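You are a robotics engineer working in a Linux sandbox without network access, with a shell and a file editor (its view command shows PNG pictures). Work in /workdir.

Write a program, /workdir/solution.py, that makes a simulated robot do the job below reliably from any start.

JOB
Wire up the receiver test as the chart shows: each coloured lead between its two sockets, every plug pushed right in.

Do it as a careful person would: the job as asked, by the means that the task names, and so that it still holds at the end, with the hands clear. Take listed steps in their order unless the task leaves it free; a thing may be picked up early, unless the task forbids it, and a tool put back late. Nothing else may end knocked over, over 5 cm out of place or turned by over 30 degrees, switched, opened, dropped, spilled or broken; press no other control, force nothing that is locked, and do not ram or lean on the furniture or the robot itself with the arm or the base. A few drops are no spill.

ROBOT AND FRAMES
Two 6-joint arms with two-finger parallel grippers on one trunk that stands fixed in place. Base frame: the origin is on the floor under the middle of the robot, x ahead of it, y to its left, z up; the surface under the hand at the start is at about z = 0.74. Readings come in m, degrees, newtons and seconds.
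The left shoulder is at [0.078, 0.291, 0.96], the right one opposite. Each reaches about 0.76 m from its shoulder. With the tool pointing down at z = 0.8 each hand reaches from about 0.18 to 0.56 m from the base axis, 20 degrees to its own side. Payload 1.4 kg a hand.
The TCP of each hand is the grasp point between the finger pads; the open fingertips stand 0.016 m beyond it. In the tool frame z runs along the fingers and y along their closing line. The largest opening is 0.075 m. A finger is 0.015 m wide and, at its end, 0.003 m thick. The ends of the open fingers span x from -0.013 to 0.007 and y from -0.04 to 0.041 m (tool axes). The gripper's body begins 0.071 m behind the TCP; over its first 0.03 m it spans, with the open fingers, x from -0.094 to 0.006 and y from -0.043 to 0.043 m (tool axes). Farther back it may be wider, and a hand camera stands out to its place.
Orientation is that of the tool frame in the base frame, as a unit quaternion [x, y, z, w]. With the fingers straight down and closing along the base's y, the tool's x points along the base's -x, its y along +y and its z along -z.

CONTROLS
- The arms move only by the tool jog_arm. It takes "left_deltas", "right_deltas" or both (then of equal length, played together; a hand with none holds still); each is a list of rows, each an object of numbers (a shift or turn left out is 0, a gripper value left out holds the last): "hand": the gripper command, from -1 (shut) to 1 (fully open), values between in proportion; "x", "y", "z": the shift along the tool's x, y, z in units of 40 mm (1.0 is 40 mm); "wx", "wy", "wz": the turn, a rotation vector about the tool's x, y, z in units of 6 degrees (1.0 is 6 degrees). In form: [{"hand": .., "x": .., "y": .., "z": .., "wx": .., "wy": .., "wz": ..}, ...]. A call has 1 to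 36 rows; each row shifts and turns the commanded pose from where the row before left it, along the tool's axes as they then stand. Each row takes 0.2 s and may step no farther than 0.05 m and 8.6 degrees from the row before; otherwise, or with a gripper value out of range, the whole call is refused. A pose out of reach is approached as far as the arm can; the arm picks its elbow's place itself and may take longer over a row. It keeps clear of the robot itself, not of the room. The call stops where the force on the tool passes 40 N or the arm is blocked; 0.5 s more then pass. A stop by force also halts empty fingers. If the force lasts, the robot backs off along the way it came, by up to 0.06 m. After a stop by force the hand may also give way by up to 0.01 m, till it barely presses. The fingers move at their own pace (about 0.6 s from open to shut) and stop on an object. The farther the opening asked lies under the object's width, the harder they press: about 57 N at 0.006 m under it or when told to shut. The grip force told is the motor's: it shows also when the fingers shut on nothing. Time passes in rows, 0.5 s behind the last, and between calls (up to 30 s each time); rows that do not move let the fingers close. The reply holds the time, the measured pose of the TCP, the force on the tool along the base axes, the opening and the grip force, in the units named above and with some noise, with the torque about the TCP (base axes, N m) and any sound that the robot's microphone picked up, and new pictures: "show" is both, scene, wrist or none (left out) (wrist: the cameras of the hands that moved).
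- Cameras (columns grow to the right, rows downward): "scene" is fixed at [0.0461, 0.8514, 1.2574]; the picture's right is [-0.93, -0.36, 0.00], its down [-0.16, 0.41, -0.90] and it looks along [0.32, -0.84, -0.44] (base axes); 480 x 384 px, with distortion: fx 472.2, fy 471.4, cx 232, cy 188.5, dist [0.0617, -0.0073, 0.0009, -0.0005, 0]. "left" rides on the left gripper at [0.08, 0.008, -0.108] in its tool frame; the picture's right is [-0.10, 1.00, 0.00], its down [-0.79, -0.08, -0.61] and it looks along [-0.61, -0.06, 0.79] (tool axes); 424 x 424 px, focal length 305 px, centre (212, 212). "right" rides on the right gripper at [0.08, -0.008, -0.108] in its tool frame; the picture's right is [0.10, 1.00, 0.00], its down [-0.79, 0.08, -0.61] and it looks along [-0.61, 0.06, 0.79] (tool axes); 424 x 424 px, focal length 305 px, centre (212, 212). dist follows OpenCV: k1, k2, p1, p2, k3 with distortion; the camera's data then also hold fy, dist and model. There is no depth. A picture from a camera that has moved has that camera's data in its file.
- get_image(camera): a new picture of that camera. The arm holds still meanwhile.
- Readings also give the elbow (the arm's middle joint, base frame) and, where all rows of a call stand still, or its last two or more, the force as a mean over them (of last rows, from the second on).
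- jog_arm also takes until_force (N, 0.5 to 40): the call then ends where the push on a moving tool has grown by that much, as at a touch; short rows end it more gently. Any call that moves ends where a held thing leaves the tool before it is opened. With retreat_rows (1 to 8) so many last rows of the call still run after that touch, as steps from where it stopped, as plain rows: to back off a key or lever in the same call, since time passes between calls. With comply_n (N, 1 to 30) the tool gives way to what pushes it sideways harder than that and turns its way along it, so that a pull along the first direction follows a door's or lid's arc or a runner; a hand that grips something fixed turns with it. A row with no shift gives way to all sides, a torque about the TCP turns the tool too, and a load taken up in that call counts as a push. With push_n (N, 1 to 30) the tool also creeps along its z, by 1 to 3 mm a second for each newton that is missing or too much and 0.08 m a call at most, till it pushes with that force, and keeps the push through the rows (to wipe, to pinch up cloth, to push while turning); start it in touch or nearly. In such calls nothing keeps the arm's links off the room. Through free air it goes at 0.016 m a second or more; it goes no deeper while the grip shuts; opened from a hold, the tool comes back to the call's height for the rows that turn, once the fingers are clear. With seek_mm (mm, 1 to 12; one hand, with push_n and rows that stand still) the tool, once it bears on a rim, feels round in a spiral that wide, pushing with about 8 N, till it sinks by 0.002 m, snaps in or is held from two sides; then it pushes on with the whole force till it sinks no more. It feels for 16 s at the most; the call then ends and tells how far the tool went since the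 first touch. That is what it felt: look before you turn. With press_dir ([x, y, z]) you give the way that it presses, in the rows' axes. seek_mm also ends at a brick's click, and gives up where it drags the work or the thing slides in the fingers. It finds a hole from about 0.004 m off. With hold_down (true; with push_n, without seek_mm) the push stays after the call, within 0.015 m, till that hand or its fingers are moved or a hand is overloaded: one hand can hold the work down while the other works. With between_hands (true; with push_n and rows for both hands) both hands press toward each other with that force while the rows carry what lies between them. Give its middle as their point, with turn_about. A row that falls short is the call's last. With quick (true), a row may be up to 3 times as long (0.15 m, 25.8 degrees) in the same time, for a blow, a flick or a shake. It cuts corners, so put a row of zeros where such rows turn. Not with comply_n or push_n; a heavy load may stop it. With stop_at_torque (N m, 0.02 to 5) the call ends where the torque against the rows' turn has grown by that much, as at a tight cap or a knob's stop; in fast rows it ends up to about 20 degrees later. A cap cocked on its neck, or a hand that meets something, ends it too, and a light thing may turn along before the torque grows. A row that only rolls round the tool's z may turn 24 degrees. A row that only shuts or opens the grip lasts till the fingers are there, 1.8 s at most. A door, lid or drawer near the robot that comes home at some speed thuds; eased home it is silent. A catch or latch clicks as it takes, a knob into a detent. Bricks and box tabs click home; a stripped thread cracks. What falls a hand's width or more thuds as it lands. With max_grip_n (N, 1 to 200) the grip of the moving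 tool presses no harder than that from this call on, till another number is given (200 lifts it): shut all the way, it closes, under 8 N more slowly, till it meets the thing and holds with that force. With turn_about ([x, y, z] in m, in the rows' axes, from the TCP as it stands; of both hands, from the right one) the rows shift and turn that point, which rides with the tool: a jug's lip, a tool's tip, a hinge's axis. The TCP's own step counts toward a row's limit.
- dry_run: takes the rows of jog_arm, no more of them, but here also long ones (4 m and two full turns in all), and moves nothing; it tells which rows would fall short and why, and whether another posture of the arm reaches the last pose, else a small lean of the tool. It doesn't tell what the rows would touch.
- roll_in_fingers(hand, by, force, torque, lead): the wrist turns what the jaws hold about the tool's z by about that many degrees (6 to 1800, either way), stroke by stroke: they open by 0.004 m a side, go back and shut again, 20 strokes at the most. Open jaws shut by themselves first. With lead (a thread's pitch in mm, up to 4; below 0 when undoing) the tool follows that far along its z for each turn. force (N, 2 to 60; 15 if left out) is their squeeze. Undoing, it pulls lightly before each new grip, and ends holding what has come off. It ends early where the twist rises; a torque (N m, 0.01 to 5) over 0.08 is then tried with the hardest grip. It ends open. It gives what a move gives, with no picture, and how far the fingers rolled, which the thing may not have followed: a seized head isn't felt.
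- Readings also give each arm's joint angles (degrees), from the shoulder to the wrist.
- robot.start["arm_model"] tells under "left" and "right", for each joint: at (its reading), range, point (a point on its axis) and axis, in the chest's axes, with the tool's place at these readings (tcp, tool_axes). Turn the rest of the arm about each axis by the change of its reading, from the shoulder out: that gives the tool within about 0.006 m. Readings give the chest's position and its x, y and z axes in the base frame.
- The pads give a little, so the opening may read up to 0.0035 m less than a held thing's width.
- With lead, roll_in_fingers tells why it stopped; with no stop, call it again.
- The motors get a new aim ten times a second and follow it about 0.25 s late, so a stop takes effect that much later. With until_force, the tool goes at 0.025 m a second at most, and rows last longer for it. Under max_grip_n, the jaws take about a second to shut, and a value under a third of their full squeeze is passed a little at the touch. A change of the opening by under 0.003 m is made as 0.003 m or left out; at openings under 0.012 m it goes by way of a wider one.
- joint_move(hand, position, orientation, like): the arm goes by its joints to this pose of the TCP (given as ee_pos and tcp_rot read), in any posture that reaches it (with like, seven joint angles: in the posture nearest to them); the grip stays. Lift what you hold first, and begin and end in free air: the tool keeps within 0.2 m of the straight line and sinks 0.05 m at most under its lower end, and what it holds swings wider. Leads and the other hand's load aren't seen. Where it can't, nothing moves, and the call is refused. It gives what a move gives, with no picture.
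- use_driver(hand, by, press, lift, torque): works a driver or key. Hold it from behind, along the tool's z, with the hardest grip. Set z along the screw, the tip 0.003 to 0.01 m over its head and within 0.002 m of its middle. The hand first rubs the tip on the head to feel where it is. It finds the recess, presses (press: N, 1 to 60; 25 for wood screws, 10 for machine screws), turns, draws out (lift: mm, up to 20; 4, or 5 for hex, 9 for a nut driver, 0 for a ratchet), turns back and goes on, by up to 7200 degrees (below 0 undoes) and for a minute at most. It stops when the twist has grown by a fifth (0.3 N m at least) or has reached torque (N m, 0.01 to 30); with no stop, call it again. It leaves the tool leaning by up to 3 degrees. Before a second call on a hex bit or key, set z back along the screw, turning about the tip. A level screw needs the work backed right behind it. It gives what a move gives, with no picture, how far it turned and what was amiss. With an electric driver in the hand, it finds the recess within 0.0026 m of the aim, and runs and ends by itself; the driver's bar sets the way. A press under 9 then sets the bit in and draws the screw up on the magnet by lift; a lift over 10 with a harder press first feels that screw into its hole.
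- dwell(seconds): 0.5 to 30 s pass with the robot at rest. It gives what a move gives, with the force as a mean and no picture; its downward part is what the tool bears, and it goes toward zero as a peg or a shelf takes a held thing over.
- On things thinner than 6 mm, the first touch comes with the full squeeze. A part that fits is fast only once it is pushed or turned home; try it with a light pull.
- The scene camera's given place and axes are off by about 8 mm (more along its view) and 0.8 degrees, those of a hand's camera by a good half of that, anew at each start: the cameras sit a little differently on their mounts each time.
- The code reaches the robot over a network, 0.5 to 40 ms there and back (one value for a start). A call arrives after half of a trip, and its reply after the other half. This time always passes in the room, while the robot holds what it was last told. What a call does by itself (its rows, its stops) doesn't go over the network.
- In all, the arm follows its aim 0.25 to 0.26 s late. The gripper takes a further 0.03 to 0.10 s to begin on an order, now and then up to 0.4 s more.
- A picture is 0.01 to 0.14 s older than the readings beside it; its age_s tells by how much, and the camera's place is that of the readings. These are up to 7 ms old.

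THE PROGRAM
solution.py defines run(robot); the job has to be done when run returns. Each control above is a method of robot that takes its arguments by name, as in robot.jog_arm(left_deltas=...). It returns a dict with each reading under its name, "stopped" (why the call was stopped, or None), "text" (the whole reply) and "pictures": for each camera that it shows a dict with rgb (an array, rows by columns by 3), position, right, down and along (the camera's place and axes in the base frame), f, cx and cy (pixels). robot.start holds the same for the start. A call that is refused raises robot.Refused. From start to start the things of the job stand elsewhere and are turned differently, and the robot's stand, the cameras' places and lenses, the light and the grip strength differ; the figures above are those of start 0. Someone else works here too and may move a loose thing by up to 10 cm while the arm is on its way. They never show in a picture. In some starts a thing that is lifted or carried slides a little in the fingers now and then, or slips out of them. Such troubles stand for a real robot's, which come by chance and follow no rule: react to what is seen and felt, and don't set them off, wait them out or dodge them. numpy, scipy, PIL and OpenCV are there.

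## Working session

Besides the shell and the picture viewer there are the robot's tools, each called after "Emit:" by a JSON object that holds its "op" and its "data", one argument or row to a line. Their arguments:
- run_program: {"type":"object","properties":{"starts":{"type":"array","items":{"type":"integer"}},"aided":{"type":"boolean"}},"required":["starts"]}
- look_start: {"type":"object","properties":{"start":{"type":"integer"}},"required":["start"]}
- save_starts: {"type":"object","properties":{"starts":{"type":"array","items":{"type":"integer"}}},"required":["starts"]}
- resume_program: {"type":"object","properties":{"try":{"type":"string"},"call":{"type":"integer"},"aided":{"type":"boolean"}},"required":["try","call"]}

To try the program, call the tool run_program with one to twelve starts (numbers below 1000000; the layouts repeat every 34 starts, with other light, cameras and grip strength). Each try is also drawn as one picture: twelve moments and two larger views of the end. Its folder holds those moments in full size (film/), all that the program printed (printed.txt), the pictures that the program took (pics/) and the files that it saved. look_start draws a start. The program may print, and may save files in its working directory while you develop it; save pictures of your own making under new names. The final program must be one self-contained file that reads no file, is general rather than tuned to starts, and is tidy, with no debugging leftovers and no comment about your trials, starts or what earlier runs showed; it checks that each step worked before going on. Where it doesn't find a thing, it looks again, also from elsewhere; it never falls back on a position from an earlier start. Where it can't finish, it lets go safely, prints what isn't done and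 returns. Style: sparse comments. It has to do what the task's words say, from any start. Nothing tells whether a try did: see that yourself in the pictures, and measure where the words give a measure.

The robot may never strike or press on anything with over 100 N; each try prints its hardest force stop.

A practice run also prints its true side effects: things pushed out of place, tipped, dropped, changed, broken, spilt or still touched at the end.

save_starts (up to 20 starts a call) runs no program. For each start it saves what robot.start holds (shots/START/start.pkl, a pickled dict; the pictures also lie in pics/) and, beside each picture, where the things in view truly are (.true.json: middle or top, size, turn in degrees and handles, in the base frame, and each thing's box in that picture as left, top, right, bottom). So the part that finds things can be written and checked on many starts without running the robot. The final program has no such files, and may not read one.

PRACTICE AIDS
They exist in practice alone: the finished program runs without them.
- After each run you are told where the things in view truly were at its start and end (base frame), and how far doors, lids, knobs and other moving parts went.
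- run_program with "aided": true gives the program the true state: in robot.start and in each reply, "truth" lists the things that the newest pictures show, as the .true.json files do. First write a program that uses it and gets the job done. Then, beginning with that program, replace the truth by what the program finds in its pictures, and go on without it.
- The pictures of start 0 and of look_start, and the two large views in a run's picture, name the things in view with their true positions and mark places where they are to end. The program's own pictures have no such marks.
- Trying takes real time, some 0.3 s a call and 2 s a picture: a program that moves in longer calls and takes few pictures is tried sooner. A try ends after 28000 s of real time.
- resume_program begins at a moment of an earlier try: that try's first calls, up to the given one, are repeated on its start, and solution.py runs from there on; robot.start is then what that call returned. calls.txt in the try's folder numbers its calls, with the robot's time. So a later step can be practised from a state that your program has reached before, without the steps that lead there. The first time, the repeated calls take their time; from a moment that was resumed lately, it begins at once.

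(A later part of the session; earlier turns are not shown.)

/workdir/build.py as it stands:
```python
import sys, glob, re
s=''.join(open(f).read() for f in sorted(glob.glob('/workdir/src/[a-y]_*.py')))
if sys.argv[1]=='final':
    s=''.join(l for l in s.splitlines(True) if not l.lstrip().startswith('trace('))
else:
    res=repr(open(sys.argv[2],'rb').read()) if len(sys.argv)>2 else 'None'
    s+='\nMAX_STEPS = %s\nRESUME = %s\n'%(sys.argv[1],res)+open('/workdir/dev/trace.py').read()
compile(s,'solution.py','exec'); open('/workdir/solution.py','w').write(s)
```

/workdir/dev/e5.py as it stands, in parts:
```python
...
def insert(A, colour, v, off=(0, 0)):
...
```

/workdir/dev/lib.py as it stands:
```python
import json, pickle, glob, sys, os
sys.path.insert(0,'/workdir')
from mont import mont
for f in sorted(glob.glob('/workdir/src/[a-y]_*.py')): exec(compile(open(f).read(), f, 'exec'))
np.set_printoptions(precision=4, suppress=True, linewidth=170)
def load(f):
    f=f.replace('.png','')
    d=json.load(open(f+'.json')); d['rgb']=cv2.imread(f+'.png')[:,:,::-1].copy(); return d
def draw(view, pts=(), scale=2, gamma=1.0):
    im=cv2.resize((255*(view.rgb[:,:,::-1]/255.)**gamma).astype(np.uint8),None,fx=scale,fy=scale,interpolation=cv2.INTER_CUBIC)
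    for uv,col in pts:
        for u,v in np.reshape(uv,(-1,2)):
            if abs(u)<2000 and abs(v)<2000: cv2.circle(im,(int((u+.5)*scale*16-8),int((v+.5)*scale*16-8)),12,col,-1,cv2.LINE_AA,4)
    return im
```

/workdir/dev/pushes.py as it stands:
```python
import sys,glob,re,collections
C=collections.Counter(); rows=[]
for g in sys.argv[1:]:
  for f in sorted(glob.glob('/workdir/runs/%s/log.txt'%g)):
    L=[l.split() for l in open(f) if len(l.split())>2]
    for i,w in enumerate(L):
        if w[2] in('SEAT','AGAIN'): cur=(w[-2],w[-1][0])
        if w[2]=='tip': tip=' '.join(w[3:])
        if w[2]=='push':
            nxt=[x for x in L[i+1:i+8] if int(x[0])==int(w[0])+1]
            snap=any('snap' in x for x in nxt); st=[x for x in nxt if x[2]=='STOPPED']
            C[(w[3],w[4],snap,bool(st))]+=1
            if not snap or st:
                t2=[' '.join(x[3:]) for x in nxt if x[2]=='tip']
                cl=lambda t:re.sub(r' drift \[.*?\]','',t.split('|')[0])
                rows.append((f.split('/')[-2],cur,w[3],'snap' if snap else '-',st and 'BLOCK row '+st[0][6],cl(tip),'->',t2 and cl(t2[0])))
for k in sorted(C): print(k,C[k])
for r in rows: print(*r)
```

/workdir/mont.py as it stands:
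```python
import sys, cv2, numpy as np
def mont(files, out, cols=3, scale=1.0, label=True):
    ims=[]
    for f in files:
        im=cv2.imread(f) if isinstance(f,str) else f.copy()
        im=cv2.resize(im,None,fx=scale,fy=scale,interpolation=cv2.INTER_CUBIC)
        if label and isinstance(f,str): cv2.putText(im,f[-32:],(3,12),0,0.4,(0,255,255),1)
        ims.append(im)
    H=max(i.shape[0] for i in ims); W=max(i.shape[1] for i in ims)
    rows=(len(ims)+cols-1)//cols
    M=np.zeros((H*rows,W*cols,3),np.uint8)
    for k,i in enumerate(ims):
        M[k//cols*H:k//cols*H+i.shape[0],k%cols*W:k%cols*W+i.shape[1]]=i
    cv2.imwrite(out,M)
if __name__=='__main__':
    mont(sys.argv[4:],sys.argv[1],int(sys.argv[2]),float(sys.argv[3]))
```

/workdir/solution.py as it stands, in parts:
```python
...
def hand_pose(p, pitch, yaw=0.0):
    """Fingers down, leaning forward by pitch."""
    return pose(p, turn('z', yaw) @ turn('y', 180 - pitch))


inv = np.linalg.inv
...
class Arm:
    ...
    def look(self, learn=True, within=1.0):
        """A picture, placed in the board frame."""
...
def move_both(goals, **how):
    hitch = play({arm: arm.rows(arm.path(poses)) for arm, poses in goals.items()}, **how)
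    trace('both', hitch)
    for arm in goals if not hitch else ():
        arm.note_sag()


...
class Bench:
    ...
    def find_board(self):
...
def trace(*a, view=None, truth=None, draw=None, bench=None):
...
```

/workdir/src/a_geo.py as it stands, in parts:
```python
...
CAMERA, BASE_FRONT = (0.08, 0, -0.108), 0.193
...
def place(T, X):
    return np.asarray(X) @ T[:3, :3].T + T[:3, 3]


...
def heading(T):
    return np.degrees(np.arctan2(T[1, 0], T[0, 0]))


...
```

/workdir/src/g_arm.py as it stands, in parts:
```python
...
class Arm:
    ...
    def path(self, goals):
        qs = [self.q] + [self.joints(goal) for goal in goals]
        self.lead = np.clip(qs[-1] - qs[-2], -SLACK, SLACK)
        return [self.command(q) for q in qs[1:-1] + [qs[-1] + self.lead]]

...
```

```bash
cd /workdir; dev/sm.sh '026_*' 1 | cut -c1-260; python3 dev/pushes.py '026_*' | cut -c1-200 | head -30
```

```text
== 026_start68
1@5 SHIFT black -63 84 -40 112 L 0 g(-2,-2) s? s12
3@38 SHIFT blue -63 -84 -40 -112 L 0 g(1,-1) s11 s12
4@60 SHIFT blue -60 -31 -39 -86 L 0 g(0,0) s? s12
6@94 SEAT yellow -40 136 8 4 L g(-1,0) t7 P snap s11
7@108 SEAT yellow -57 187 41 6 L g(-1,-2) t3 P snap s10
8@122 SHIFT green -63 -137 -40 -137 L 0 g(0,-1) s9 s10
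9@140 SEAT green -41 -135 -7 7 R g(0,0) t-1 t0 t6 P snap s9
10@157 SEAT green -57 -187 -41 5 R g(-1,-3) t-2 t5 P snap s8
11@173 SEAT black -41 112 -8 1 L g(0,0) t-2 t5 P snap s7
12@188 SEAT black -44 95 -24 2 L g(-1,-2) t8 P snap s6
14@219 SEAT white -38 -247 -6 9 R g(1,-2) t-2 t5 P snap s5
15@234 SEAT white -58 -295 -48 10 R nofix#113 g(1,-1) t2 P snap s4
16@248 SHIFT red -64 246 -50 246 L 0 g(3,0) HELD[0.0, -0.0]4.1 0. 0.4/90 s4
17@267 SEAT red -52 244 2 0 L g(-2,-2) HELD[0.0, -1.6]1.9 0.1 2. /91 t4 P snap s3
18@284 SEAT red -61 303 23 3 L nofix#132 nofix#133 g(-1,-2) HELD[-0.0, -0.1]2.7 0.4 1. /90 t-2 t5 P snap s2
19@299 SEAT blue -43 -108 9 11 R g(0,-2) t-1 t6 P snap s1
20@314 SEAT blue -37 -93 38 8 R g(3,1) t2 P snap s0 s0 s0
21@332
333 476.9 END real 856 s
== 026_start70
5@70 SEAT yellow -63 136 3 4 L g(0,0) t-1 t6 P snap s11
6@85 SEAT yellow -57 187 41 6 L g(-1,-1) t4 P snap s10
7@99 SEAT green -63 -136 -1 7 R g(1,-2) t8 P snap s9
8@114 SEAT green -58 -187 -41 5 L g(0,0) t4 P snap s8
9@128 SEAT black -43 112 -8 1 L g(-1,2) HELD[0.0, -0.3] 1.8 -1.1 3.4/90 t3 P STOPPED stopped in row 18 (left hand): the arm was blocked; the commanded pose is n snap s7
10@142 SEAT black -55 94 -30 2 L g(0,0) t5 P snap s6
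11@156 SEAT white -64 -246 0 9 R g(2,0) t8 P snap s5
12@173 SEAT white -58 -295 -49 10 R nofix#82 nofix#83 g(0,0) t-2 t5 P snap s4
13@188 SEAT red -64 246 0 0 L g(-1,-1) t-2 t5 P snap s3
14@203 SEAT red -60 304 22 3 L nofix#99 g(1,1) t-1 t5 P snap s2
15@218 SEAT blue -44 -112 6 11 R g(-1,-2) t5 P snap s1
16@233 SEAT blue -57 -95 44 8 R g(2,-1) HELD[-0.0, 0.4] 3.1 -0.4 -0.1/90 t4 P snap s0 s0 s0
17@250
251 386.2 END real 763 s
== 026_start72
 c- c+ c- c+ s12
3@38 SHIFT blue -63 -84 -40 -112 L 0 STOPPED stopped in row 5 (left hand): the force on the tool passed its limit at 46  SETBACK stopped in row 5 (left hand): the force on the tool passed its limit at 46  s11 s12
6@85 SHIFT yellow -62 136 -40 136 L 0 g(0,0) s? s12
7@102 SEAT yellow -40 135 4 4 L g(-1,-1) t6 P snap s11
8@116 SEAT yellow -56 187 41 6 L g(-2,-1) t8 P snap s10
10@145 SEAT green -41 -133 -4 7 L g(0,0) t-2 t6 P snap s9
11@160 SEAT green -57 -187 -41 5 R g(0,-1) t-2 t-1 t5 P snap s8
12@176 SEAT black -44 114 -7 1 L g(0,2) HELD[-0.0, -2.9] 0.1 -0.6 5. /90 t-2 t-1 t0 t0 t0 t0 t0 t0 HELD[-0.0, -2.7]0.4 0.1 9.7/90 SETBACK the black plug found no hole s8
13@201 SEAT black -44 115 -14 1 L g(0,2) HELD[-0.0, -2.7] 1.1 -0.2 5.6/90 t2 t-4 t-5 t0 t0 t0 t0 t-3 HELD[-0.0, -3.2]-1.8 0.8 9.8/90 SETBACK the black plug found no hole s8
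14@225 SEAT black -41 114 -22 1 L nofix#116 g(1,1) t-2 t-1 t1 t0 t5 P t12 P snap s7
15@247 SEAT black -39 98 -22 2 L g(0,0) HELD[-0.0, 0.1] 3.1 -0.4 0.8/91 t2 P snap s6
17@279 SEAT white -52 -239 -2 9 L g(-1,0) t4 P snap s5
18@293 SEAT white -59 -295 -49 10 R nofix#147 nofix#148 g(0,-1) t7 P snap s4
19@307 SHIFT red -65 246 -39 246 L 0 g(-1,0) HELD[0.0, -0.0] 3.2 -0.7 1.4/90 s4
20@323 SEAT red -40 244 7 0 L g(2,0) HELD[-0.0, -0.1] 3.3 -0.7 1.1/90 t2 P snap s3
21@338 SEAT red -61 303 23 3 L nofix#167 nofix#168 g(0,2) t-1 t4 P snap s2
22@355 SEAT blue -43 -107 10 11 R g(-1,1) t1 t5 P snap s1
23@373 SEAT blue -50 -93 41 8 R nofix#184 g(1,0) t4 P snap s0 s0 s0
24@390
391 591.4 END real 1118 s
== 026_start74
 c- c- c+ c- c+ s12
5@74 SEAT yellow -63 136 0 4 L g(-1,-1) t-1 t6 P snap s11
6@89 SEAT yellow -57 187 40 6 L g(0,-2) t4 P snap s10
7@103 SEAT green -63 -137 0 7 R g(0,-1) t9 P snap s9
8@119 SEAT green -57 -187 -39 5 R g(-1,0) t-1 t8 P snap s8
9@134 SEAT black -43 113 -7 1 L g(0,0) t7 P snap s7
10@149 SEAT black -56 95 -29 2 L g(0,0) t-2 t-1 t5 P snap s6
11@165 SEAT white -64 -246 -1 9 R g(0,-1) t-1 t0 t5 P snap s5
12@183 SEAT white -58 -295 -48 10 R nofix#90 nofix#91 g(0,-1) t4 P snap s4
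13@197 SEAT red -65 246 0 0 L g(0,-1) HELD[-0.0, 0.0] 2.9 -0. 0.3/90 t-2 t-1 t5 P snap s3
14@215 SEAT red -61 303 22 3 L nofix#107 g(-1,-1) t-1 t0 t10 P snap s2
15@231 SEAT blue -46 -113 7 11 R g(-2,-2) t4 P snap s1
16@248 SEAT blue -56 -95 43 8 R nofix#123 g(1,0) HELD[0.0, 0.1]3.2 0.2 0.2/90 t-2 t-1 t6 P snap s0 s0 s0
17@267
268 412.3 END real 840 s
== 026_start79
 c- c+ c- c+ s12
1@6 SHIFT black -63 84 -40 112 L 8 g(-1,-1) s11 s12
2@23 SHIFT black -61 29 -39 88 L 0 g(0,0) s? s12
4@59 SHIFT blue -61 -29 -39 -88 R 0 g(1,-1) s11 s12
5@77 SETBACK no arm reaches the yellow plug s? s12
6@80 SETBACK no arm reaches the yellow plug s? s12
7@83 SHIFT yellow -62 135 -40 135 L 8 g(1,0) s11 s11 s? s?
8@101 SEAT yellow -40 136 6 4 L g(0,-1) t5 P snap s10 s11
9@116 SEAT yellow -56 187 41 6 L g(0,0) t5 P snap s? s10
10@131 SHIFT green -63 -137 -40 -137 R 8 g(-1,-1) s9 s10
11@147 SEAT green -40 -137 -7 7 R g(1,-1) t-2 t5 P snap s? s9
12@163 SEAT green -57 -188 -40 5 R g(0,-2) t4 P snap s? s8
13@178 SEAT black -41 114 -5 1 L g(0,0) t4 P snap s7
14@192 SEAT black -38 97 -21 2 L g(0,0) t8 P snap s6
16@222 SEAT white -49 -245 -4 9 R g(1,-1) t4 P snap s5
17@237 SEAT white -57 -294 -49 10 R nofix#132 nofix#133 g(1,-2) t3 P snap s4
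19@266 SEAT red -38 246 7 0 L g(1,-1) t7 P snap s3
21@296 SEAT red -38 304 11 3 L nofix#159 g(-1,0) t4 P snap s2
22@310 SEAT blue -42 -114 4 11 R g(1,0) t3 P snap s1
23@325 SEAT blue -39 -99 37 8 R BLOCKED [4.6 3.4 3.7] BLOCKED [5. 3.4 3.2] BLOCKED [5. 3.4 5.3] SETBACK the fingers do not get down beside the blue plug s1
24@343 SEAT blue -39 -99 38 8 R g(0,-1) t4 P snap s0 s0 s0
25@361
362 518.0 END real 951 s
== 026_start86
1@5 SHIFT black -63 84 -40 112 L 0 g(-1,-1) s? s12
3@38 SHIFT blue -63 -84 -40 -112 R 0 g(-1,0) s? s12
5@72 SEAT yellow -63 136 3 4 L g(0,-1) t-1 t5 P snap s11
6@87 SEAT yellow -57 187 41 6 L g(-1,-1) t3 P snap s10
7@101 SHIFT green -63 -137 -40 -137 R 0 g(-1,0) s9 s10
8@119 SEAT green -40 -138 -7 7 R g(0,-2) t-2 t5 P snap s9
9@134 SEAT green -57 -187 -42 5 R g(0,-1) t5 P snap s8
10@148 SEAT black -43 115 -6 1 L g(-1,-4) t7 P snap s7
11@162 SEAT black -56 96 -29 2 L g(-1,-2) t4 P snap s6
13@192 SEAT white -39 -247 -7 9 R g(0,-1) t3 P snap s5
14@206 SEAT white -58 -295 -48 10 R nofix#102 g(0,-1) t7 P snap s4
15@220 SEAT red -64 246 0 0 L g(0,-1) t4 P snap s3
16@234 SEAT red -61 303 22 3 L nofix#116 g(-1,0) HELD[-0.0, 0.2]2.6 0.9 0.9/91 t4 P snap s2
17@248 SEAT blue -41 -114 7 11 R g(0,0) t5 P snap s1
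18@262 SEAT blue -47 -94 40 8 R g(1,1) t4 P snap s0 s0 s0
19@279
280 420.8 END real 800 s
== 026_start87
1@5 SHIFT black -63 84 -40 112 L 0 g(0,0) s11 s12
2@23 SHIFT black -61 30 -62 88 L 0 g(0,0) s? s12
3@40 SHIFT blue -63 -84 -40 -112 R 0 g(-1,-1) s11 s12
4@57 SHIFT blue -61 -30 -62 -88 R 0 g(0,1) s? s12
5@76 SEAT yellow -62 135 0 4 L g(0,-2) t-1 t5 P snap s? s11
6@92 SEAT yellow -57 187 40 6 L g(0,-1) t5 P snap s? s10
7@107 SEAT green -63 -136 0 7 R g(0,0) t-2 t5 P snap s? s9
8@123 SEAT green -57 -188 -40 5 R g(-1,0) t4 P snap s? s8
9@138 SEAT black -43 113 -7 1 L g(0,-1) t6 P snap s? s7
10@153 SEAT black -55 96 -29 2 L g(-1,0) t7 P snap s? s6
11@168 SEAT white -64 -246 -1 9 R g(0,-1) t-1 t5 P snap s5
12@183 SEAT white -58 -294 -47 10 R nofix#105 g(0,-1) t4 P snap s? s4
13@198 SEAT red -64 246 0 0 L g(0,-1) t6 P snap s? s3
14@213 SEAT red -62 302 19 3 L nofix#123 g(0,-2) t4 P snap s2
15@227 SEAT blue -51 -112 7 11 R g(0,-1) HELD[0.0, 0.0] 9.8 0.6 -2.9/90 t2 P STOPPED stopped in row 12 (right hand): the arm was blocked; the commanded pose is  snap s1
16@243 SEAT blue -55 -99 41 8 R nofix#137 g(-1,0) t2 t6 P snap s0 s0 s0
17@261
262 407.3 END real 789 s
== 026_start93
 c- c+ c- c+ s12
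3@38 SHIFT blue -63 -84 -40 -112 R 0 g(1,0) s? s12
5@74 SEAT yellow -62 136 4 4 R g(-1,-2) t-1 t5 P snap s11
6@90 SEAT yellow -58 187 43 6 R g(0,-2) t4 P snap s10
7@105 SEAT green -64 -137 0 7 R g(0,-2) t-2 t5 P snap s9
8@120 SEAT green -58 -187 -41 5 R g(0,-1) t-2 t4 P snap s8
9@136 SEAT black -44 112 -7 1 L g(0,0) t-2 t6 P snap s7
10@151 SEAT black -57 92 -31 2 R g(1,1) t3 P snap s6
11@166 SEAT white -64 -246 0 9 R g(0,-2) t3 P snap s5
12@183 SEAT white -59 -295 -49 10 R nofix#89 nofix#90 g(-1,-3) t0 t6 P snap s4
13@199 SEAT red -64 246 0 0 L g(0,0) t-2 t5 P snap s3
14@214 SEAT red -61 303 22 3 L nofix#106 g(1,1) t4 P snap s2
15@230 SEAT blue -46 -114 6 11 R g(0,-1) t-1 t5 P snap s1
16@245 SEAT blue -56 -96 43 8 R nofix#121 g(2,-2) HELD[0.0, 0.5] 4.8 -0.8 -0.7/90 t-4 t3 P snap s0 s0 nofix#129 s0 nofix#131 s0
17@266
267 416.7 END real 781 s
('22', '0.9', False, False) 1
('22', '0.9', True, False) 93
('22', '0.9', True, True) 2
('22', '1.4', True, False) 1
026_start70 ('1', 'l') 22 snap BLOCK row 18 [ 3.4 0. -2.1] [-0.5 0.4 -0.4]  -> []
026_start72 ('1', 'l') 22 - [] [ 5.1 0.1 -0.6] [-0.2 1.7 -0.4]  -> [11.9 0. 0.1] [-0.4 -1.3 0.5] 
026_start87 ('11', 'r') 22 snap BLOCK row 12 [2.2 0.5 3.1] [0.1 0.2 0.5]  -> []
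```

```bash
cd /workdir; grep -n -A32 ' STEP 3$' runs/026_start72/log.txt | cut -c1-230 | tr -s ' '; sed -n '39,46p' runs/026_start72/calls.txt | cut -c1-250
```

```text
103: 38 48.5 STEP 3
104- 39 48.5 dry left [ -65. -112. 19.] every row is in reach
105- 40 48.5 dry left [ -25. -232. 66.] every row is in reach
106- 41 48.5 dry left [-72. -84. 19.] every row is in reach
107- 42 48.5 dry left [ -49. -112. 19.] every row is in reach
108- 42 48.5 SHIFT blue [-63. -84.] [ -40. -112.] left 0
109- 43 51.2 move left [-69. -84. 71.] off [-2.8 -0.7 2.2] None
110- 43 51.2 lag left [-0.09 0.5 0.08 -0.74 0.75 0.11] [ 0.18 0.2 -0.02 -0.33 0.41 0.16]
111- 43 51.2 look left True [-2.1 2.1 -1.1] [0.4 0.5 0.1] #21
112- 43 51.2 plug [-62.9 -83.9 6.5] [0. 0. 0.2] 55 60 | true-est [-0.5 -0.1 0.5] 90
113- 44 52.2 move left [-69. -84. 37.] off [ -6.7 -11. 28.3] None
114- 44 52.2 RESYNC left [ 0.3 4.5 1.7 -4.7 5.3 2.5]
115- 44 52.2 lag left [ 0.33 4.46 1.72 -4.65 5.35 2.5 ] [ 0.18 0.2 -0.02 -0.33 0.41 0.16]
116- 44 52.2 look left True [0.1 0.8 1.5] [ 0.2 -0.2 -0.1] #22
117- 44 52.2 plug [-62.9 -83.8 6.5] [-0. 0. -0.] 55 60 | true-est [-0.5 -0.2 0.5] 90
118- 45 53.6 STOPPED stopped in row 5 (left hand): the force on the tool passed its limit at 46 N (the readings are from after the stop) (hand on the robot's body); the commanded pose is now the measured one
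119- 45 53.6 move left [-69. -84. 20.] off [-19. -6.6 36.5] stopped in row 5 (left hand): the force on the tool passed its limit at 46 N (the readings are from after the stop) (hand on the robot's body); the commanded pose 
120- 45 53.6 SETBACK stopped in row 5 (left hand): the force on the tool passed its limit at 46 N (the readings are from after the stop) (hand on the robot's body); the commanded pose is now the measured one
121- 48 56.5 move left [-77. -96. 111.] off [ 7.4 -3.7 -1.1] None
122- 48 56.5 RESYNC left [-0.6 -0.5 -0.7 3. -3.2 -1.4]
123- 48 56.5 lag left [-0.62 -0.48 -0.7 2.98 -3.18 -1.37] [ 0.18 0.2 -0.02 -0.33 0.41 0.16]
124- 49 58.4 both None
125- 49 58.4 lag left [ 0.15 0.76 -1.04 -0.07 -0.35 0.09] [ 0.24 0.51 -0.44 -0.35 0.27 0.2 ]
126- 49 58.4 lag right [ 0.14 -0.41 0.39 -0.65 -0.44 0.13] [ 0.22 -0.09 0.23 -0.5 -0.27 0.21]
127- 49 58.4 look left True [ 2.9 -3.6 -0.8] [-0.5 -0.5 0.2] #23
128- 49 58.4 look right True [ 0. 0.1 -0.1] [0. 0.1 0.1] #24
129- 49 58.4 sockets 0:0.07/-12.5 2:0.44/-15.2 4:0.07/-21.6 5:0.21/-12.6 6:0.15/-14.3 8:0.14/-14.0 9:0.14/-12.1 10:0.20/-12.3
130- 49 58.4 survey False red -63,304,-0 red -63,246,0 yel -62,194,-2 yel -62,136,2 bla -39,90,8 blu -63,-25,-0 blu -63,-84,1 gre -63,-136,0 gre -63,-194,-0 whi -63,-246,-1 whi -63,-304,-0
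131- 50 61.2 both None
132- 50 61.2 lag left [ 0.18 0.07 -0. 0.32 -0.18 0.17] [ 0.31 0.53 -0.44 -0.23 0.2 0.26]
133- 50 61.2 lag right [ 0.08 -0.65 0.51 0.17 0.1 0.13] [ 0.25 -0.35 0.43 -0.43 -0.23 0.26]
134- 50 61.2 look left True [0.4 0.8 0.4] [-0.1 0.1 0.1] #25
135- 50 61.2 look right True [0.1 1.7 1.5] [-0.1 0.3 0. ] #26
39 48.6 s dry_run
40 48.6 s dry_run
41 48.7 s dry_run
42 48.7 s dry_run
43 51.2 s jog_arm
44 52.2 s jog_arm
45 53.6 s jog_arm
46 54.4 s jog_arm
```

```bash
cd /workdir; cat dev/show.py; cat > dev/t27.py <<'E'
import sys; sys.path.insert(0,'dev')
from show import *
rows=[]
for run in sorted(sum([glob.glob('runs/'+g) for g in sys.argv[1:]],[])):
    try: S=pickle.load(open(run+'/state01.pkl','rb'))
    except: continue
    B=S['B']
    if B is None: continue
    side={}
    for l in open(run+'/log.txt'):
        w=l.split()
        if len(w)>4 and w[2]=='look': side[int(w[-1][1:])]=w[3]
    for n,s in side.items():
        d=pickle.load(open(run+'/views/%03d.pkl'%n,'rb'))
        T=B@d['tool']; c=place(T,CAMERA); c2=(B@d['T'])[:3,3]
        if c[2]<0.9 and c[0]<0.215: rows.append((c[0],run[5:],n,s[0],np.round(c*1000),np.round(c2*1000),np.round(T[:3,3]*1000),round(np.degrees(np.arcsin(T[0,2])))))
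rows.sort(key=lambda r:r[0])
for r in rows[:45]: print(*r[1:])
print(len(rows))
E
python3 dev/t27.py '026_*' '022_*' '021_*'
```

```text
# python3 dev/show.py run out cols scale n n n ... [crop=u0,v0,u1,v1] [g=gamma]
import sys; sys.path.insert(0,'/workdir/dev')
from lib import *
def getview(run,n):
    d=pickle.load(open('%s/views/%03d.pkl'%(run,n),'rb'))
    rgb=cv2.imdecode(d['rgb'],1)
    f=glob.glob(run+'/pics/*_left.json')+glob.glob(run+'/pics/*_right.json')
    j=json.load(open(f[0]))
    v=View(dict(rgb=rgb,f=d.get('f',j['f']),cx=j['cx'],cy=j['cy'],position=d['T'][:3,3],right=d['T'][:3,0],down=d['T'][:3,1],along=d['T'][:3,2]))
    v.tool,v.gap,v.truth=d['tool'],d['gap'],d['truth']
    if v.tool is not None: v.hidden=finger_mask(v,v.tool,v.gap)
    p='%s/views/%03d.T'%(run,n)
    v.plug=pickle.load(open(p,'rb')) if os.path.exists(p) else None
    return v
if __name__=='__main__':
    run=glob.glob('/workdir/runs/'+sys.argv[1])[0]; out=sys.argv[2]; cols=int(sys.argv[3]); sc=float(sys.argv[4])
    kw=dict(a.split('=') for a in sys.argv[5:] if '=' in a); ims=[]
    for n in [int(a) for a in sys.argv[5:] if '=' not in a]:
        v=getview(run,n); pts=[]
        if v.tool is not None and 'bare' not in kw:
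            pts=[(v.project(PANEL[0]),(0,255,0)),(v.project(place(v.tool,finger_edges(v.gap)[0])),(255,255,0))]
        if v.plug is not None and 'bare' not in kw:
            pts+=[(v.project(plug_outline(v,v.plug)[0]),(255,0,255)),(v.project(place(v.plug,[[PIN_TIP,0,0]])),(0,0,255))]
        im=draw(v,pts,sc,float(kw.get('g',0.7)))
        if 'crop' in kw:
            u0,v0,u1,v1=[int(int(c)*sc) for c in kw['crop'].split(',')]; im=im[v0:v1,u0:u1]
        im=im[::-1,::-1].copy(); cv2.putText(im,str(n),(4,16),0,.55,(0,255,255),2); ims.append(im)
    while len(ims)%cols: ims.append(np.zeros_like(ims[0]))
    cv2.imwrite('/workdir/v/'+out,np.vstack([np.hstack(ims[i:i+cols]) for i in range(0,len(ims),cols)]))
026_start72 22 l [189.  -7. 858.] [201.  -3. 852.] [316. -15. 816.] 35
026_start72 21 l [189.  -5. 859.] [201.  -0. 854.] [318.  -4. 821.] 37
022_start38 21 l [189. 161. 859.] [198. 162. 857.] [311. 116. 821.] 35
026_start72 133 l [ 189. -166.  854.] [ 201. -161.  849.] [ 319. -166.  818.] 38
026_start72 27 l [190.  -8. 875.] [201.  -3. 868.] [313.  -7. 820.] 30
022_start38 192 l [190. 317. 866.] [197. 322. 863.] [316. 323. 820.] 34
022_start38 84 l [191. -61. 854.] [198. -56. 852.] [320. -59. 818.] 38
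026_start72 139 l [ 191. -155.  856.] [ 202. -150.  850.] [ 320. -158.  818.] 37
022_start38 85 l [191. -63. 823.] [199. -58. 821.] [320. -60. 786.] 38
022_start38 269 l [191. 324. 815.] [197. 331. 813.] [311. 372. 779.] 35
022_start38 265 l [191. 323. 815.] [197. 331. 813.] [311. 372. 780.] 35
022_start38 247 l [191. 323. 815.] [197. 330. 813.] [311. 372. 780.] 35
022_start38 249 l [191. 323. 815.] [197. 331. 813.] [311. 372. 780.] 35
022_start38 231 l [191. 323. 815.] [197. 331. 813.] [311. 372. 779.] 35
022_start38 283 l [191. 322. 817.] [197. 330. 815.] [311. 371. 781.] 35
022_start38 259 l [191. 323. 815.] [197. 330. 813.] [311. 372. 779.] 35
026_start72 61 l [191. -61. 857.] [203. -56. 852.] [320. -59. 819.] 37
022_start38 279 l [191. 323. 817.] [197. 330. 815.] [311. 371. 781.] 34
022_start38 245 l [191. 323. 815.] [197. 330. 813.] [311. 372. 779.] 35
022_start38 275 l [191. 324. 816.] [197. 331. 814.] [311. 372. 780.] 35
022_start38 281 l [191. 322. 817.] [197. 329. 815.] [311. 371. 780.] 35
022_start38 267 l [191. 323. 815.] [197. 331. 813.] [311. 372. 779.] 35
022_start38 271 l [191. 323. 815.] [197. 330. 813.] [311. 372. 779.] 35
022_start38 277 l [191. 323. 817.] [197. 331. 815.] [311. 372. 781.] 35
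022_start38 223 l [191. 323. 816.] [197. 330. 814.] [311. 372. 780.] 35
022_start38 239 l [191. 323. 815.] [197. 330. 813.] [311. 372. 779.] 35
022_start38 273 l [191. 323. 815.] [197. 331. 813.] [311. 372. 780.] 35
022_start38 227 l [191. 323. 815.] [197. 330. 813.] [311. 372. 780.] 35
022_start38 255 l [191. 323. 816.] [197. 331. 814.] [311. 372. 780.] 35
022_start38 263 l [191. 323. 815.] [197. 330. 813.] [311. 372. 780.] 35
022_start38 221 l [191. 323. 816.] [197. 330. 814.] [311. 372. 780.] 35
022_start38 251 l [191. 323. 816.] [197. 330. 814.] [311. 372. 780.] 35
022_start38 241 l [191. 323. 815.] [197. 330. 813.] [311. 372. 779.] 35
022_start38 253 l [191. 323. 815.] [197. 330. 813.] [311. 372. 780.] 35
022_start38 257 l [191. 323. 815.] [197. 330. 813.] [311. 372. 780.] 35
022_start38 243 l [191. 322. 815.] [197. 330. 813.] [311. 371. 779.] 35
022_start38 219 l [191. 323. 816.] [197. 330. 814.] [311. 372. 780.] 35
022_start38 235 l [191. 323. 816.] [197. 330. 814.] [311. 372. 780.] 35
022_start38 217 l [191. 323. 816.] [197. 330. 814.] [311. 372. 780.] 35
022_start38 287 l [191. 320. 818.] [197. 328. 816.] [311. 369. 781.] 34
022_start38 237 l [191. 323. 816.] [197. 330. 814.] [311. 372. 780.] 35
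022_start38 261 l [191. 323. 815.] [197. 330. 813.] [311. 372. 780.] 35
022_start38 285 l [191. 320. 818.] [197. 328. 816.] [311. 369. 781.] 34
022_start38 229 l [191. 323. 815.] [197. 330. 813.] [311. 372. 780.] 35
022_start38 291 l [191. 320. 818.] [197. 327. 816.] [311. 369. 781.] 35
738
```

View /workdir/runs/026_start72/film.png

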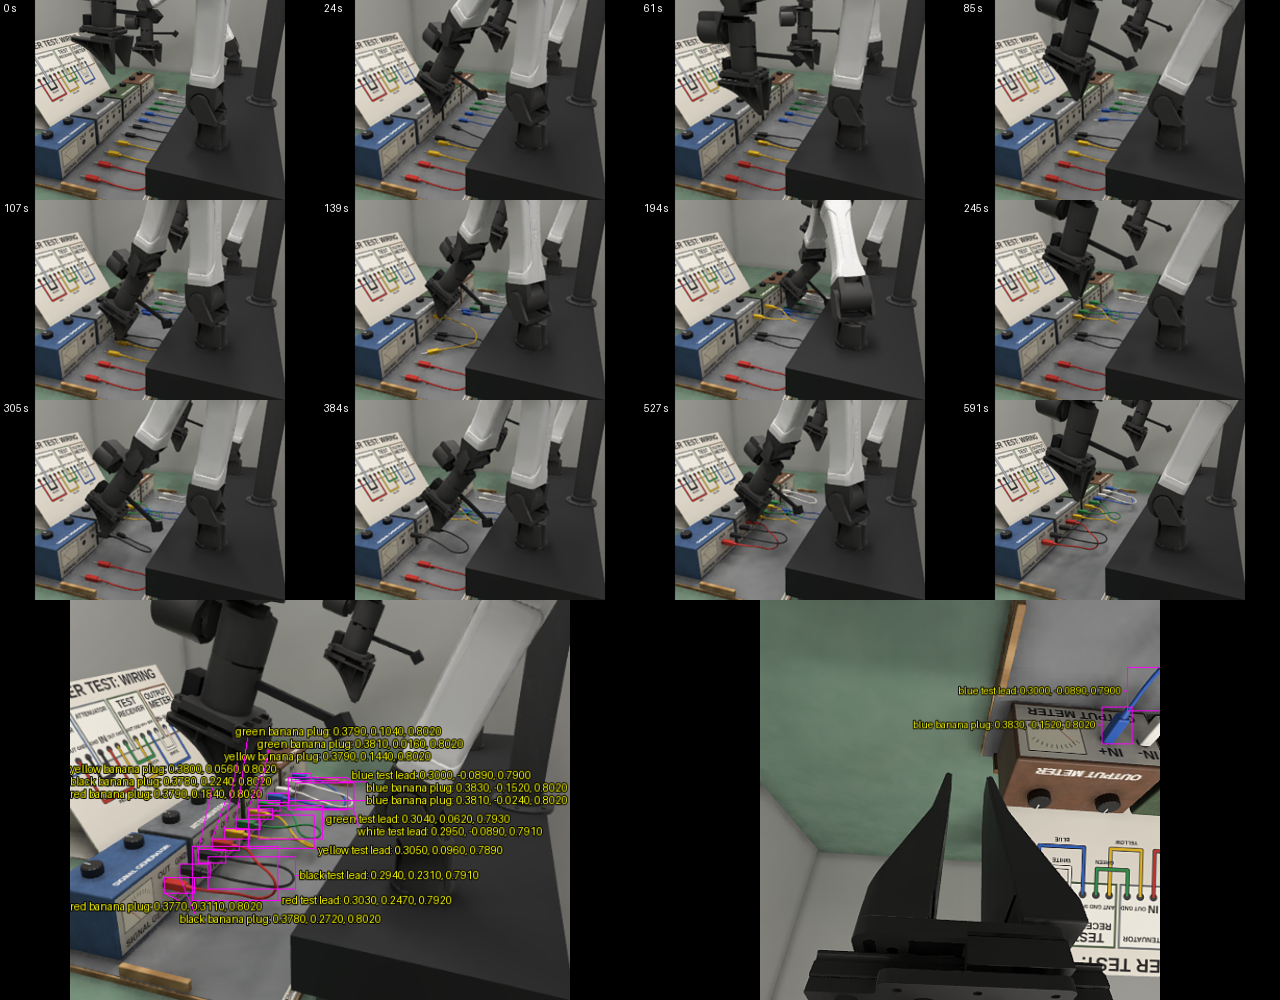

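```bash
cd /workdir; cat > dev/t28.py <<'E'
import sys; sys.path.insert(0,'dev')
from lib import *
for run in sorted(sum([glob.glob('runs/'+g) for g in sys.argv[1:]],[])):
    fs=sorted(glob.glob(run+'/state*.pkl')); out=[]
    for f in (fs[0],fs[2],fs[6],fs[12]):
        S=pickle.load(open(f,'rb')); B=S['B']
        if B is None: break
        out.append('%5.1f %5.1f |'%tuple((a['board'][0,3]-B[0,3])*1000 for a in S['arms']))
    if out: print(run[5:].ljust(12),'%.0f'%(B[0,3]*1000),*out,*['%.1f'%(heading(a['board'])-heading(B)) for a in S['arms']], *['%.1f'%(np.sqrt(a['spread'][0,0])*1000) for a in S['arms']])
E
python3 dev/t28.py '021_*' '022_*' '026_*'
```

```text
021_start1   437   9.0   4.9 |   8.5   7.4 |   9.4   6.1 |   9.0   5.7 | 0.1 0.1 10.2 6.5
021_start14  496  -0.7   8.8 |  -1.2   7.4 |  -0.9   7.5 |  -2.1   8.0 | 0.3 -0.3 10.7 5.3
021_start3   415   7.4  -4.8 |   7.9  -5.8 |   8.6  -7.3 |   9.2  -6.1 | -0.1 -0.0 8.0 8.9
021_start8   499 -13.1  -2.3 | -16.3  -3.4 | -15.0  -4.4 | -14.6  -3.6 | -0.6 -0.6 6.7 10.0
022_start34  393   2.4 -13.8 |   1.2 -14.7 |   1.9 -15.1 |   2.5 -14.2 | 0.2 0.1 7.7 9.3
022_start38  390  13.4 -13.4 |  14.1 -14.9 |  14.0 -15.1 |  15.6 -14.3 | 0.1 0.5 6.2 10.7
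022_start41  399  -2.6  -1.6 |  -3.2  -2.8 |  -2.7  -2.2 |  -1.9  -1.7 | -0.0 0.0 11.5 5.3
022_start43  501  -9.5 -22.1 | -11.2 -23.1 | -10.6 -22.8 | -10.3 -21.9 | 0.3 -0.4 9.6 7.0
022_start45  390  -6.6 -13.2 |  -9.4 -14.7 |  -9.7 -15.9 |  -7.8 -16.1 | 0.2 0.3 9.4 7.9
022_start52  405  -9.9  -6.6 | -12.7  -6.7 | -12.4  -6.2 | -12.0  -5.3 | 0.5 0.1 6.3 10.3
022_start56  397   2.9 -16.9 |   1.1 -18.1 |   1.8 -17.3 |   2.1 -16.3 | 0.7 0.9 8.9 8.3
022_start59  532  -7.1 -11.2 |  -4.7 -16.1 |  -4.4 -15.8 |  -4.4 -14.4 | 0.5 0.0 10.8 5.0
022_start64  416  -2.8   5.7 |  -7.6   5.7 |  -7.2   4.9 |  -7.0   4.9 | 0.7 -0.1 8.6 8.3
022_start67  494  -4.5   4.9 |  -4.2   6.1 |  -5.3   5.7 |  -5.4   6.1 | -0.4 0.1 6.5 10.2
026_start68  393   3.8 -12.1 |   2.1 -14.1 |   2.5 -14.6 |   3.2 -13.8 | 0.0 0.1 7.7 9.5
026_start70  530  -9.1   6.5 | -11.1   6.3 | -11.0   6.8 |  -9.9   7.4 | 0.2 0.0 6.0 10.1
026_start72  390  12.8 -13.3 |  13.7 -15.1 |  13.7 -15.8 |  14.5 -13.7 | 0.2 0.4 6.3 10.7
026_start74  544   0.8  14.6 |   0.4  12.7 |   0.2  10.4 |  -0.1   9.8 | -0.2 -0.5 6.6 9.5
026_start79  390  -5.7 -12.0 |  -9.3 -14.4 |  -9.2 -15.5 |  -9.0 -15.1 | 0.2 0.1 9.4 7.8
026_start86  405  -8.4  -6.4 | -12.0  -7.1 | -11.8  -7.6 | -11.6  -7.5 | 0.5 -0.2 6.4 10.4
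026_start87  532  10.9   3.1 |   8.9   3.3 |   8.4   0.5 |   8.1   0.0 | -0.0 0.2 7.7 8.6
026_start93  532  -7.9 -10.4 |  -8.4 -14.3 |  -8.1 -14.6 |  -7.8 -13.3 | 0.3 -0.0 10.9 5.0
```

```bash
cd /workdir
python3 build.py 40; cat >> solution.py <<'E'

def _work(self):
    self.find_board()
    for x,z,p in ((0.225,0.97,-8),(0.23,0.92,-15),(0.24,1.0,-5)):
        move_both({arm: [inv(arm.board) @ hand_pose([x, 0.16 * arm.sign, z], p)] for arm in self.arms}, look=True)
        for arm in self.arms: arm.look()
    trace('STEP', bench=self)
Bench.work=_work
E
```

```text
(no output)
```

Emit:
{"op": "run_program", "data": {
  "starts": [72,79,68,1],
  "aided": true
}}

```text
start 72: the program ran to its end; ended at 10 s after 6 calls; force stops 0; side effects: none; picture: runs/027_start72/film.png
truly, at the start (base frame, m): red test lead middle [0.236, 0.353, 0.753]; red banana plug middle [0.324, 0.383, 0.756], turned -89.0 degrees; red banana plug middle [0.324, 0.325, 0.756], turned -89.0 degrees; black test lead middle [0.239, 0.133, 0.753]; black banana plug middle [0.326, 0.163, 0.756], turned -89.0 degrees; black banana plug middle [0.327, 0.105, 0.756], turned -89.0 degrees; yellow test lead middle [0.238, 0.243, 0.753]; yellow banana plug middle [0.325, 0.273, 0.756], turned -89.0 degrees; yellow banana plug middle [0.326, 0.215, 0.756], turned -89.0 degrees; green test lead middle [0.242, -0.087, 0.753]; green banana plug middle [0.329, -0.057, 0.756], turned -89.0 degrees; green banana plug middle [0.33, -0.115, 0.756], turned -89.0 degrees; blue test lead middle [0.24, 0.023, 0.753]; blue banana plug middle [0.328, 0.053, 0.756], turned -89.0 degrees; blue banana plug middle [0.328, -0.005, 0.756], turned -89.0 degrees; white test lead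 middle [0.243, -0.197, 0.753]
truly, at the end (base frame, m): red test lead middle [0.236, 0.353, 0.753]; red banana plug middle [0.324, 0.383, 0.756], turned -89.0 degrees; red banana plug middle [0.324, 0.325, 0.756], turned -89.0 degrees; black test lead middle [0.239, 0.133, 0.753]; black banana plug middle [0.326, 0.163, 0.756], turned -89.0 degrees; black banana plug middle [0.327, 0.105, 0.756], turned -89.0 degrees; yellow test lead middle [0.238, 0.243, 0.753]; yellow banana plug middle [0.325, 0.273, 0.756], turned -89.0 degrees; yellow banana plug middle [0.326, 0.215, 0.756], turned -89.0 degrees; green test lead middle [0.242, -0.087, 0.753]; green banana plug middle [0.329, -0.057, 0.756], turned -89.0 degrees; green banana plug middle [0.33, -0.115, 0.756], turned -89.0 degrees; blue test lead middle [0.24, 0.023, 0.753]; blue banana plug middle [0.328, 0.053, 0.756], turned -89.0 degrees; blue banana plug middle [0.328, -0.005, 0.756], turned -89.0 degrees; white test lead middle [0.243, -0.197, 0.753]
Plugs seated: 0 of 12

start 79: the program ran to its end; ended at 9 s after 6 calls; force stops 0; side effects: none; picture: runs/027_start79/film.png
truly, at the start (base frame, m): red test lead middle [0.235, 0.236, 0.753]; red banana plug middle [0.322, 0.266, 0.756], turned -89.0 degrees; red banana plug middle [0.323, 0.208, 0.756], turned -89.0 degrees; black test lead middle [0.239, 0.016, 0.753]; black banana plug middle [0.326, 0.046, 0.756], turned -89.0 degrees; black banana plug middle [0.327, -0.012, 0.756], turned -89.0 degrees; yellow test lead middle [0.237, 0.126, 0.753]; yellow banana plug middle [0.324, 0.156, 0.756], turned -89.0 degrees; yellow banana plug middle [0.325, 0.098, 0.756], turned -89.0 degrees; green test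 lead middle [0.243, -0.204, 0.753]; green banana plug middle [0.33, -0.174, 0.756], turned -89.0 degrees; green banana plug middle [0.331, -0.232, 0.756], turned -89.0 degrees; blue test lead middle [0.241, -0.094, 0.753]; blue banana plug middle [0.328, -0.064, 0.756], turned -89.0 degrees; blue banana plug middle [0.329, -0.122, 0.756], turned -89.0 degrees; white test lead middle [0.244, -0.314, 0.753]
truly, at the end (base frame, m): red test lead middle [0.235, 0.236, 0.753]; red banana plug middle [0.322, 0.266, 0.756], turned -89.0 degrees; red banana plug middle [0.323, 0.208, 0.756], turned -89.0 degrees; black test lead middle [0.239, 0.016, 0.753]; black banana plug middle [0.326, 0.046, 0.756], turned -89.0 degrees; black banana plug middle [0.327, -0.012, 0.756], turned -89.0 degrees; yellow test lead middle [0.237, 0.126, 0.753]; yellow banana plug middle [0.324, 0.156, 0.756], turned -89.0 degrees; yellow banana plug middle [0.325, 0.098, 0.756], turned -89.0 degrees; green test lead middle [0.243, -0.204, 0.753]; green banana plug middle [0.33, -0.174, 0.756], turned -89.0 degrees; green banana plug middle [0.331, -0.232, 0.756], turned -89.0 degrees; blue test lead middle [0.241, -0.094, 0.753]; blue banana plug middle [0.328, -0.064, 0.756], turned -89.0 degrees; blue banana plug middle [0.329, -0.122, 0.756], turned -89.0 degrees; white test lead middle [0.244, -0.314, 0.753]
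Plugs seated: 0 of 12

start 68: the program ran to its end; ended at 9 s after 6 calls; force stops 0; side effects: none; picture: runs/027_start68/film.png
truly, at the start (base frame, m): red test lead middle [0.244, 0.302, 0.753]; red banana plug middle [0.332, 0.33, 0.756], turned -90.0 degrees; red banana plug middle [0.331, 0.272, 0.756], turned -90.0 degrees; black test lead middle [0.243, 0.082, 0.753]; black banana plug middle [0.33, 0.11, 0.756], turned -90.0 degrees; black banana plug middle [0.33, 0.052, 0.756], turned -90.0 degrees; yellow test lead middle [0.243, 0.192, 0.753]; yellow banana plug middle [0.331, 0.22, 0.756], turned -90.0 degrees; yellow banana plug middle [0.331, 0.162, 0.756], turned -90.0 degrees; green test lead middle [0.241, -0.138, 0.753]; green banana plug middle [0.329, -0.11, 0.756], turned -90.0 degrees; green banana plug middle [0.329, -0.168, 0.756], turned -90.0 degrees; blue test lead middle [0.242, -0.028, 0.753]; blue banana plug middle [0.33, 0.0, 0.756], turned -90.0 degrees; blue banana plug middle [0.329, -0.058, 0.756], turned -90.0 degrees; white test lead middle [0.241, -0.248, 0.753]
truly, at the end (base frame, m): red test lead middle [0.244, 0.302, 0.753]; red banana plug middle [0.332, 0.33, 0.756], turned -90.0 degrees; red banana plug middle [0.331, 0.272, 0.756], turned -90.0 degrees; black test lead middle [0.243, 0.082, 0.753]; black banana plug middle [0.33, 0.11, 0.756], turned -90.0 degrees; black banana plug middle [0.33, 0.052, 0.756], turned -90.0 degrees; yellow test lead middle [0.243, 0.192, 0.753]; yellow banana plug middle [0.331, 0.22, 0.756], turned -90.0 degrees; yellow banana plug middle [0.331, 0.162, 0.756], turned -90.0 degrees; green test lead middle [0.241, -0.138, 0.753]; green banana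 plug middle [0.329, -0.11, 0.756], turned -90.0 degrees; green banana plug middle [0.329, -0.168, 0.756], turned -90.0 degrees; blue test lead middle [0.242, -0.028, 0.753]; blue banana plug middle [0.33, 0.0, 0.756], turned -90.0 degrees; blue banana plug middle [0.329, -0.058, 0.756], turned -90.0 degrees; white test lead middle [0.241, -0.248, 0.753]
Plugs seated: 0 of 12

start 1: the program ran to its end; ended at 9 s after 6 calls; force stops 0; side effects: none; picture: runs/027_start1/film.png
truly, at the start (base frame, m): red test lead middle [0.292, 0.201, 0.753]; red banana plug middle [0.38, 0.229, 0.756], turned -91.0 degrees; red banana plug middle [0.379, 0.171, 0.756], turned -91.0 degrees; black test lead middle [0.288, -0.019, 0.753]; black banana plug middle [0.376, 0.009, 0.756], turned -91.0 degrees; black banana plug middle [0.375, -0.049, 0.756], turned -91.0 degrees; yellow test lead middle [0.29, 0.091, 0.753]; yellow banana plug middle [0.378, 0.119, 0.756], turned -91.0 degrees; yellow banana plug middle [0.377, 0.061, 0.756], turned -91.0 degrees; green test lead middle [0.284, -0.239, 0.753]; green banana plug middle [0.372, -0.211, 0.756], turned -91.0 degrees; green banana plug middle [0.371, -0.269, 0.756], turned -91.0 degrees; blue test lead middle [0.286, -0.129, 0.753]; blue banana plug middle [0.374, -0.101, 0.756], turned -91.0 degrees; blue banana plug middle [0.373, -0.159, 0.756], turned -91.0 degrees; white test lead middle [0.282, -0.349, 0.753]
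truly, at the end (base frame, m): red test lead middle [0.292, 0.201, 0.753]; red banana plug middle [0.38, 0.229, 0.756], turned -91.0 degrees; red banana plug middle [0.379, 0.171, 0.756], turned -91.0 degrees; black test lead middle [0.288, -0.019, 0.753]; black banana plug middle [0.376, 0.009, 0.756], turned -91.0 degrees; black banana plug middle [0.375, -0.049, 0.756], turned -91.0 degrees; yellow test lead middle [0.29, 0.091, 0.753]; yellow banana plug middle [0.378, 0.119, 0.756], turned -91.0 degrees; yellow banana plug middle [0.377, 0.061, 0.756], turned -91.0 degrees; green test lead middle [0.284, -0.239, 0.753]; green banana plug middle [0.372, -0.211, 0.756], turned -91.0 degrees; green banana plug middle [0.371, -0.269, 0.756], turned -91.0 degrees; blue test lead middle [0.286, -0.129, 0.753]; blue banana plug middle [0.374, -0.101, 0.756], turned -91.0 degrees; blue banana plug middle [0.373, -0.159, 0.756], turned -91.0 degrees; white test lead middle [0.282, -0.349, 0.753]
Plugs seated: 0 of 12
```

```bash
cd /workdir; grep -h ' look ' runs/027_*/log.txt | tr -s ' '; python3 dev/show.py 027_start72 a.png 3 0.8 3 5 7 4 6 8
```

```text
 3 5.4 look left True [ 3.6 -1.7 -3.3] [-0.4 -0.5 -0.2] #3
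 3 5.4 look right True [ 5.2 -2.3 -1.4] [-1.6 -0.1 0.5] #4
 4 6.5 look left False [0. 0. 0.] [-0. 0. -0.] #5
 4 6.5 look right False [0. 0. 0.] [ 0. -0. 0.] #6
 5 7.7 look left True [ 0.5 -0.1 -0. ] [-0.1 0.1 0.1] #7
 5 7.7 look right True [ 0.1 0.6 -0.3] [ 0.1 -0.1 -0.4] #8
 3 5.2 look left True [ 4.3 -5.3 0.7] [-1.7 -0.2 0.2] #3
 3 5.2 look right True [1.9 2.2 2.5] [ 0.1 -0.5 -0.6] #4
 4 6.3 look left True [-2.5 0.4 -3.1] [ 0. -1. 0.2] #5
 4 6.3 look right True [0.2 0.2 0.2] [-0.2 -0.1 -0. ] #6
 5 7.5 look left True [2.5 0.6 2.3] [-0. 1.1 0.2] #7
 5 7.5 look right True [-0.1 0.3 0.3] [ 0.2 0.4 -0.3] #8
 3 5.6 look left True [ 4.8 -1.3 -5. ] [ 0.1 -0.9 0.1] #3
 3 5.6 look right True [3.9 0.7 2.3] [-0.5 -0.2 -0.1] #4
 4 6.6 look left True [-1.1 0.5 -1. ] [ 0.1 -0.1 0.1] #5
 4 6.6 look right True [ 0.5 -0. 1. ] [-0.2 -0.1 0. ] #6
 5 7.9 look left True [ 2.7 -1. 0.8] [-0.4 0.4 0.2] #7
 5 7.9 look right True [-0.3 0.3 -0.6] [ 0.1 0.1 -0.4] #8
 3 5.0 look left True [ 2.4 -2.7 0.5] [-0.2 -0.7 0.1] #3
 3 5.0 look right True [2.9 1.2 2.3] [-0.8 -0.7 -0.5] #4
 4 6.1 look left True [ 1.1 -0.5 1. ] [ 0.3 -0.1 0.1] #5
 4 6.1 look right True [0.9 0.1 1.7] [-0.2 -0.1 0.2] #6
 5 7.3 look left True [-1.1 0. -0.5] [-0.4 0.1 0.2] #7
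 5 7.3 look right True [ 0.1 0.1 -2.4] [ 0.3 0.3 -0.4] #8
```

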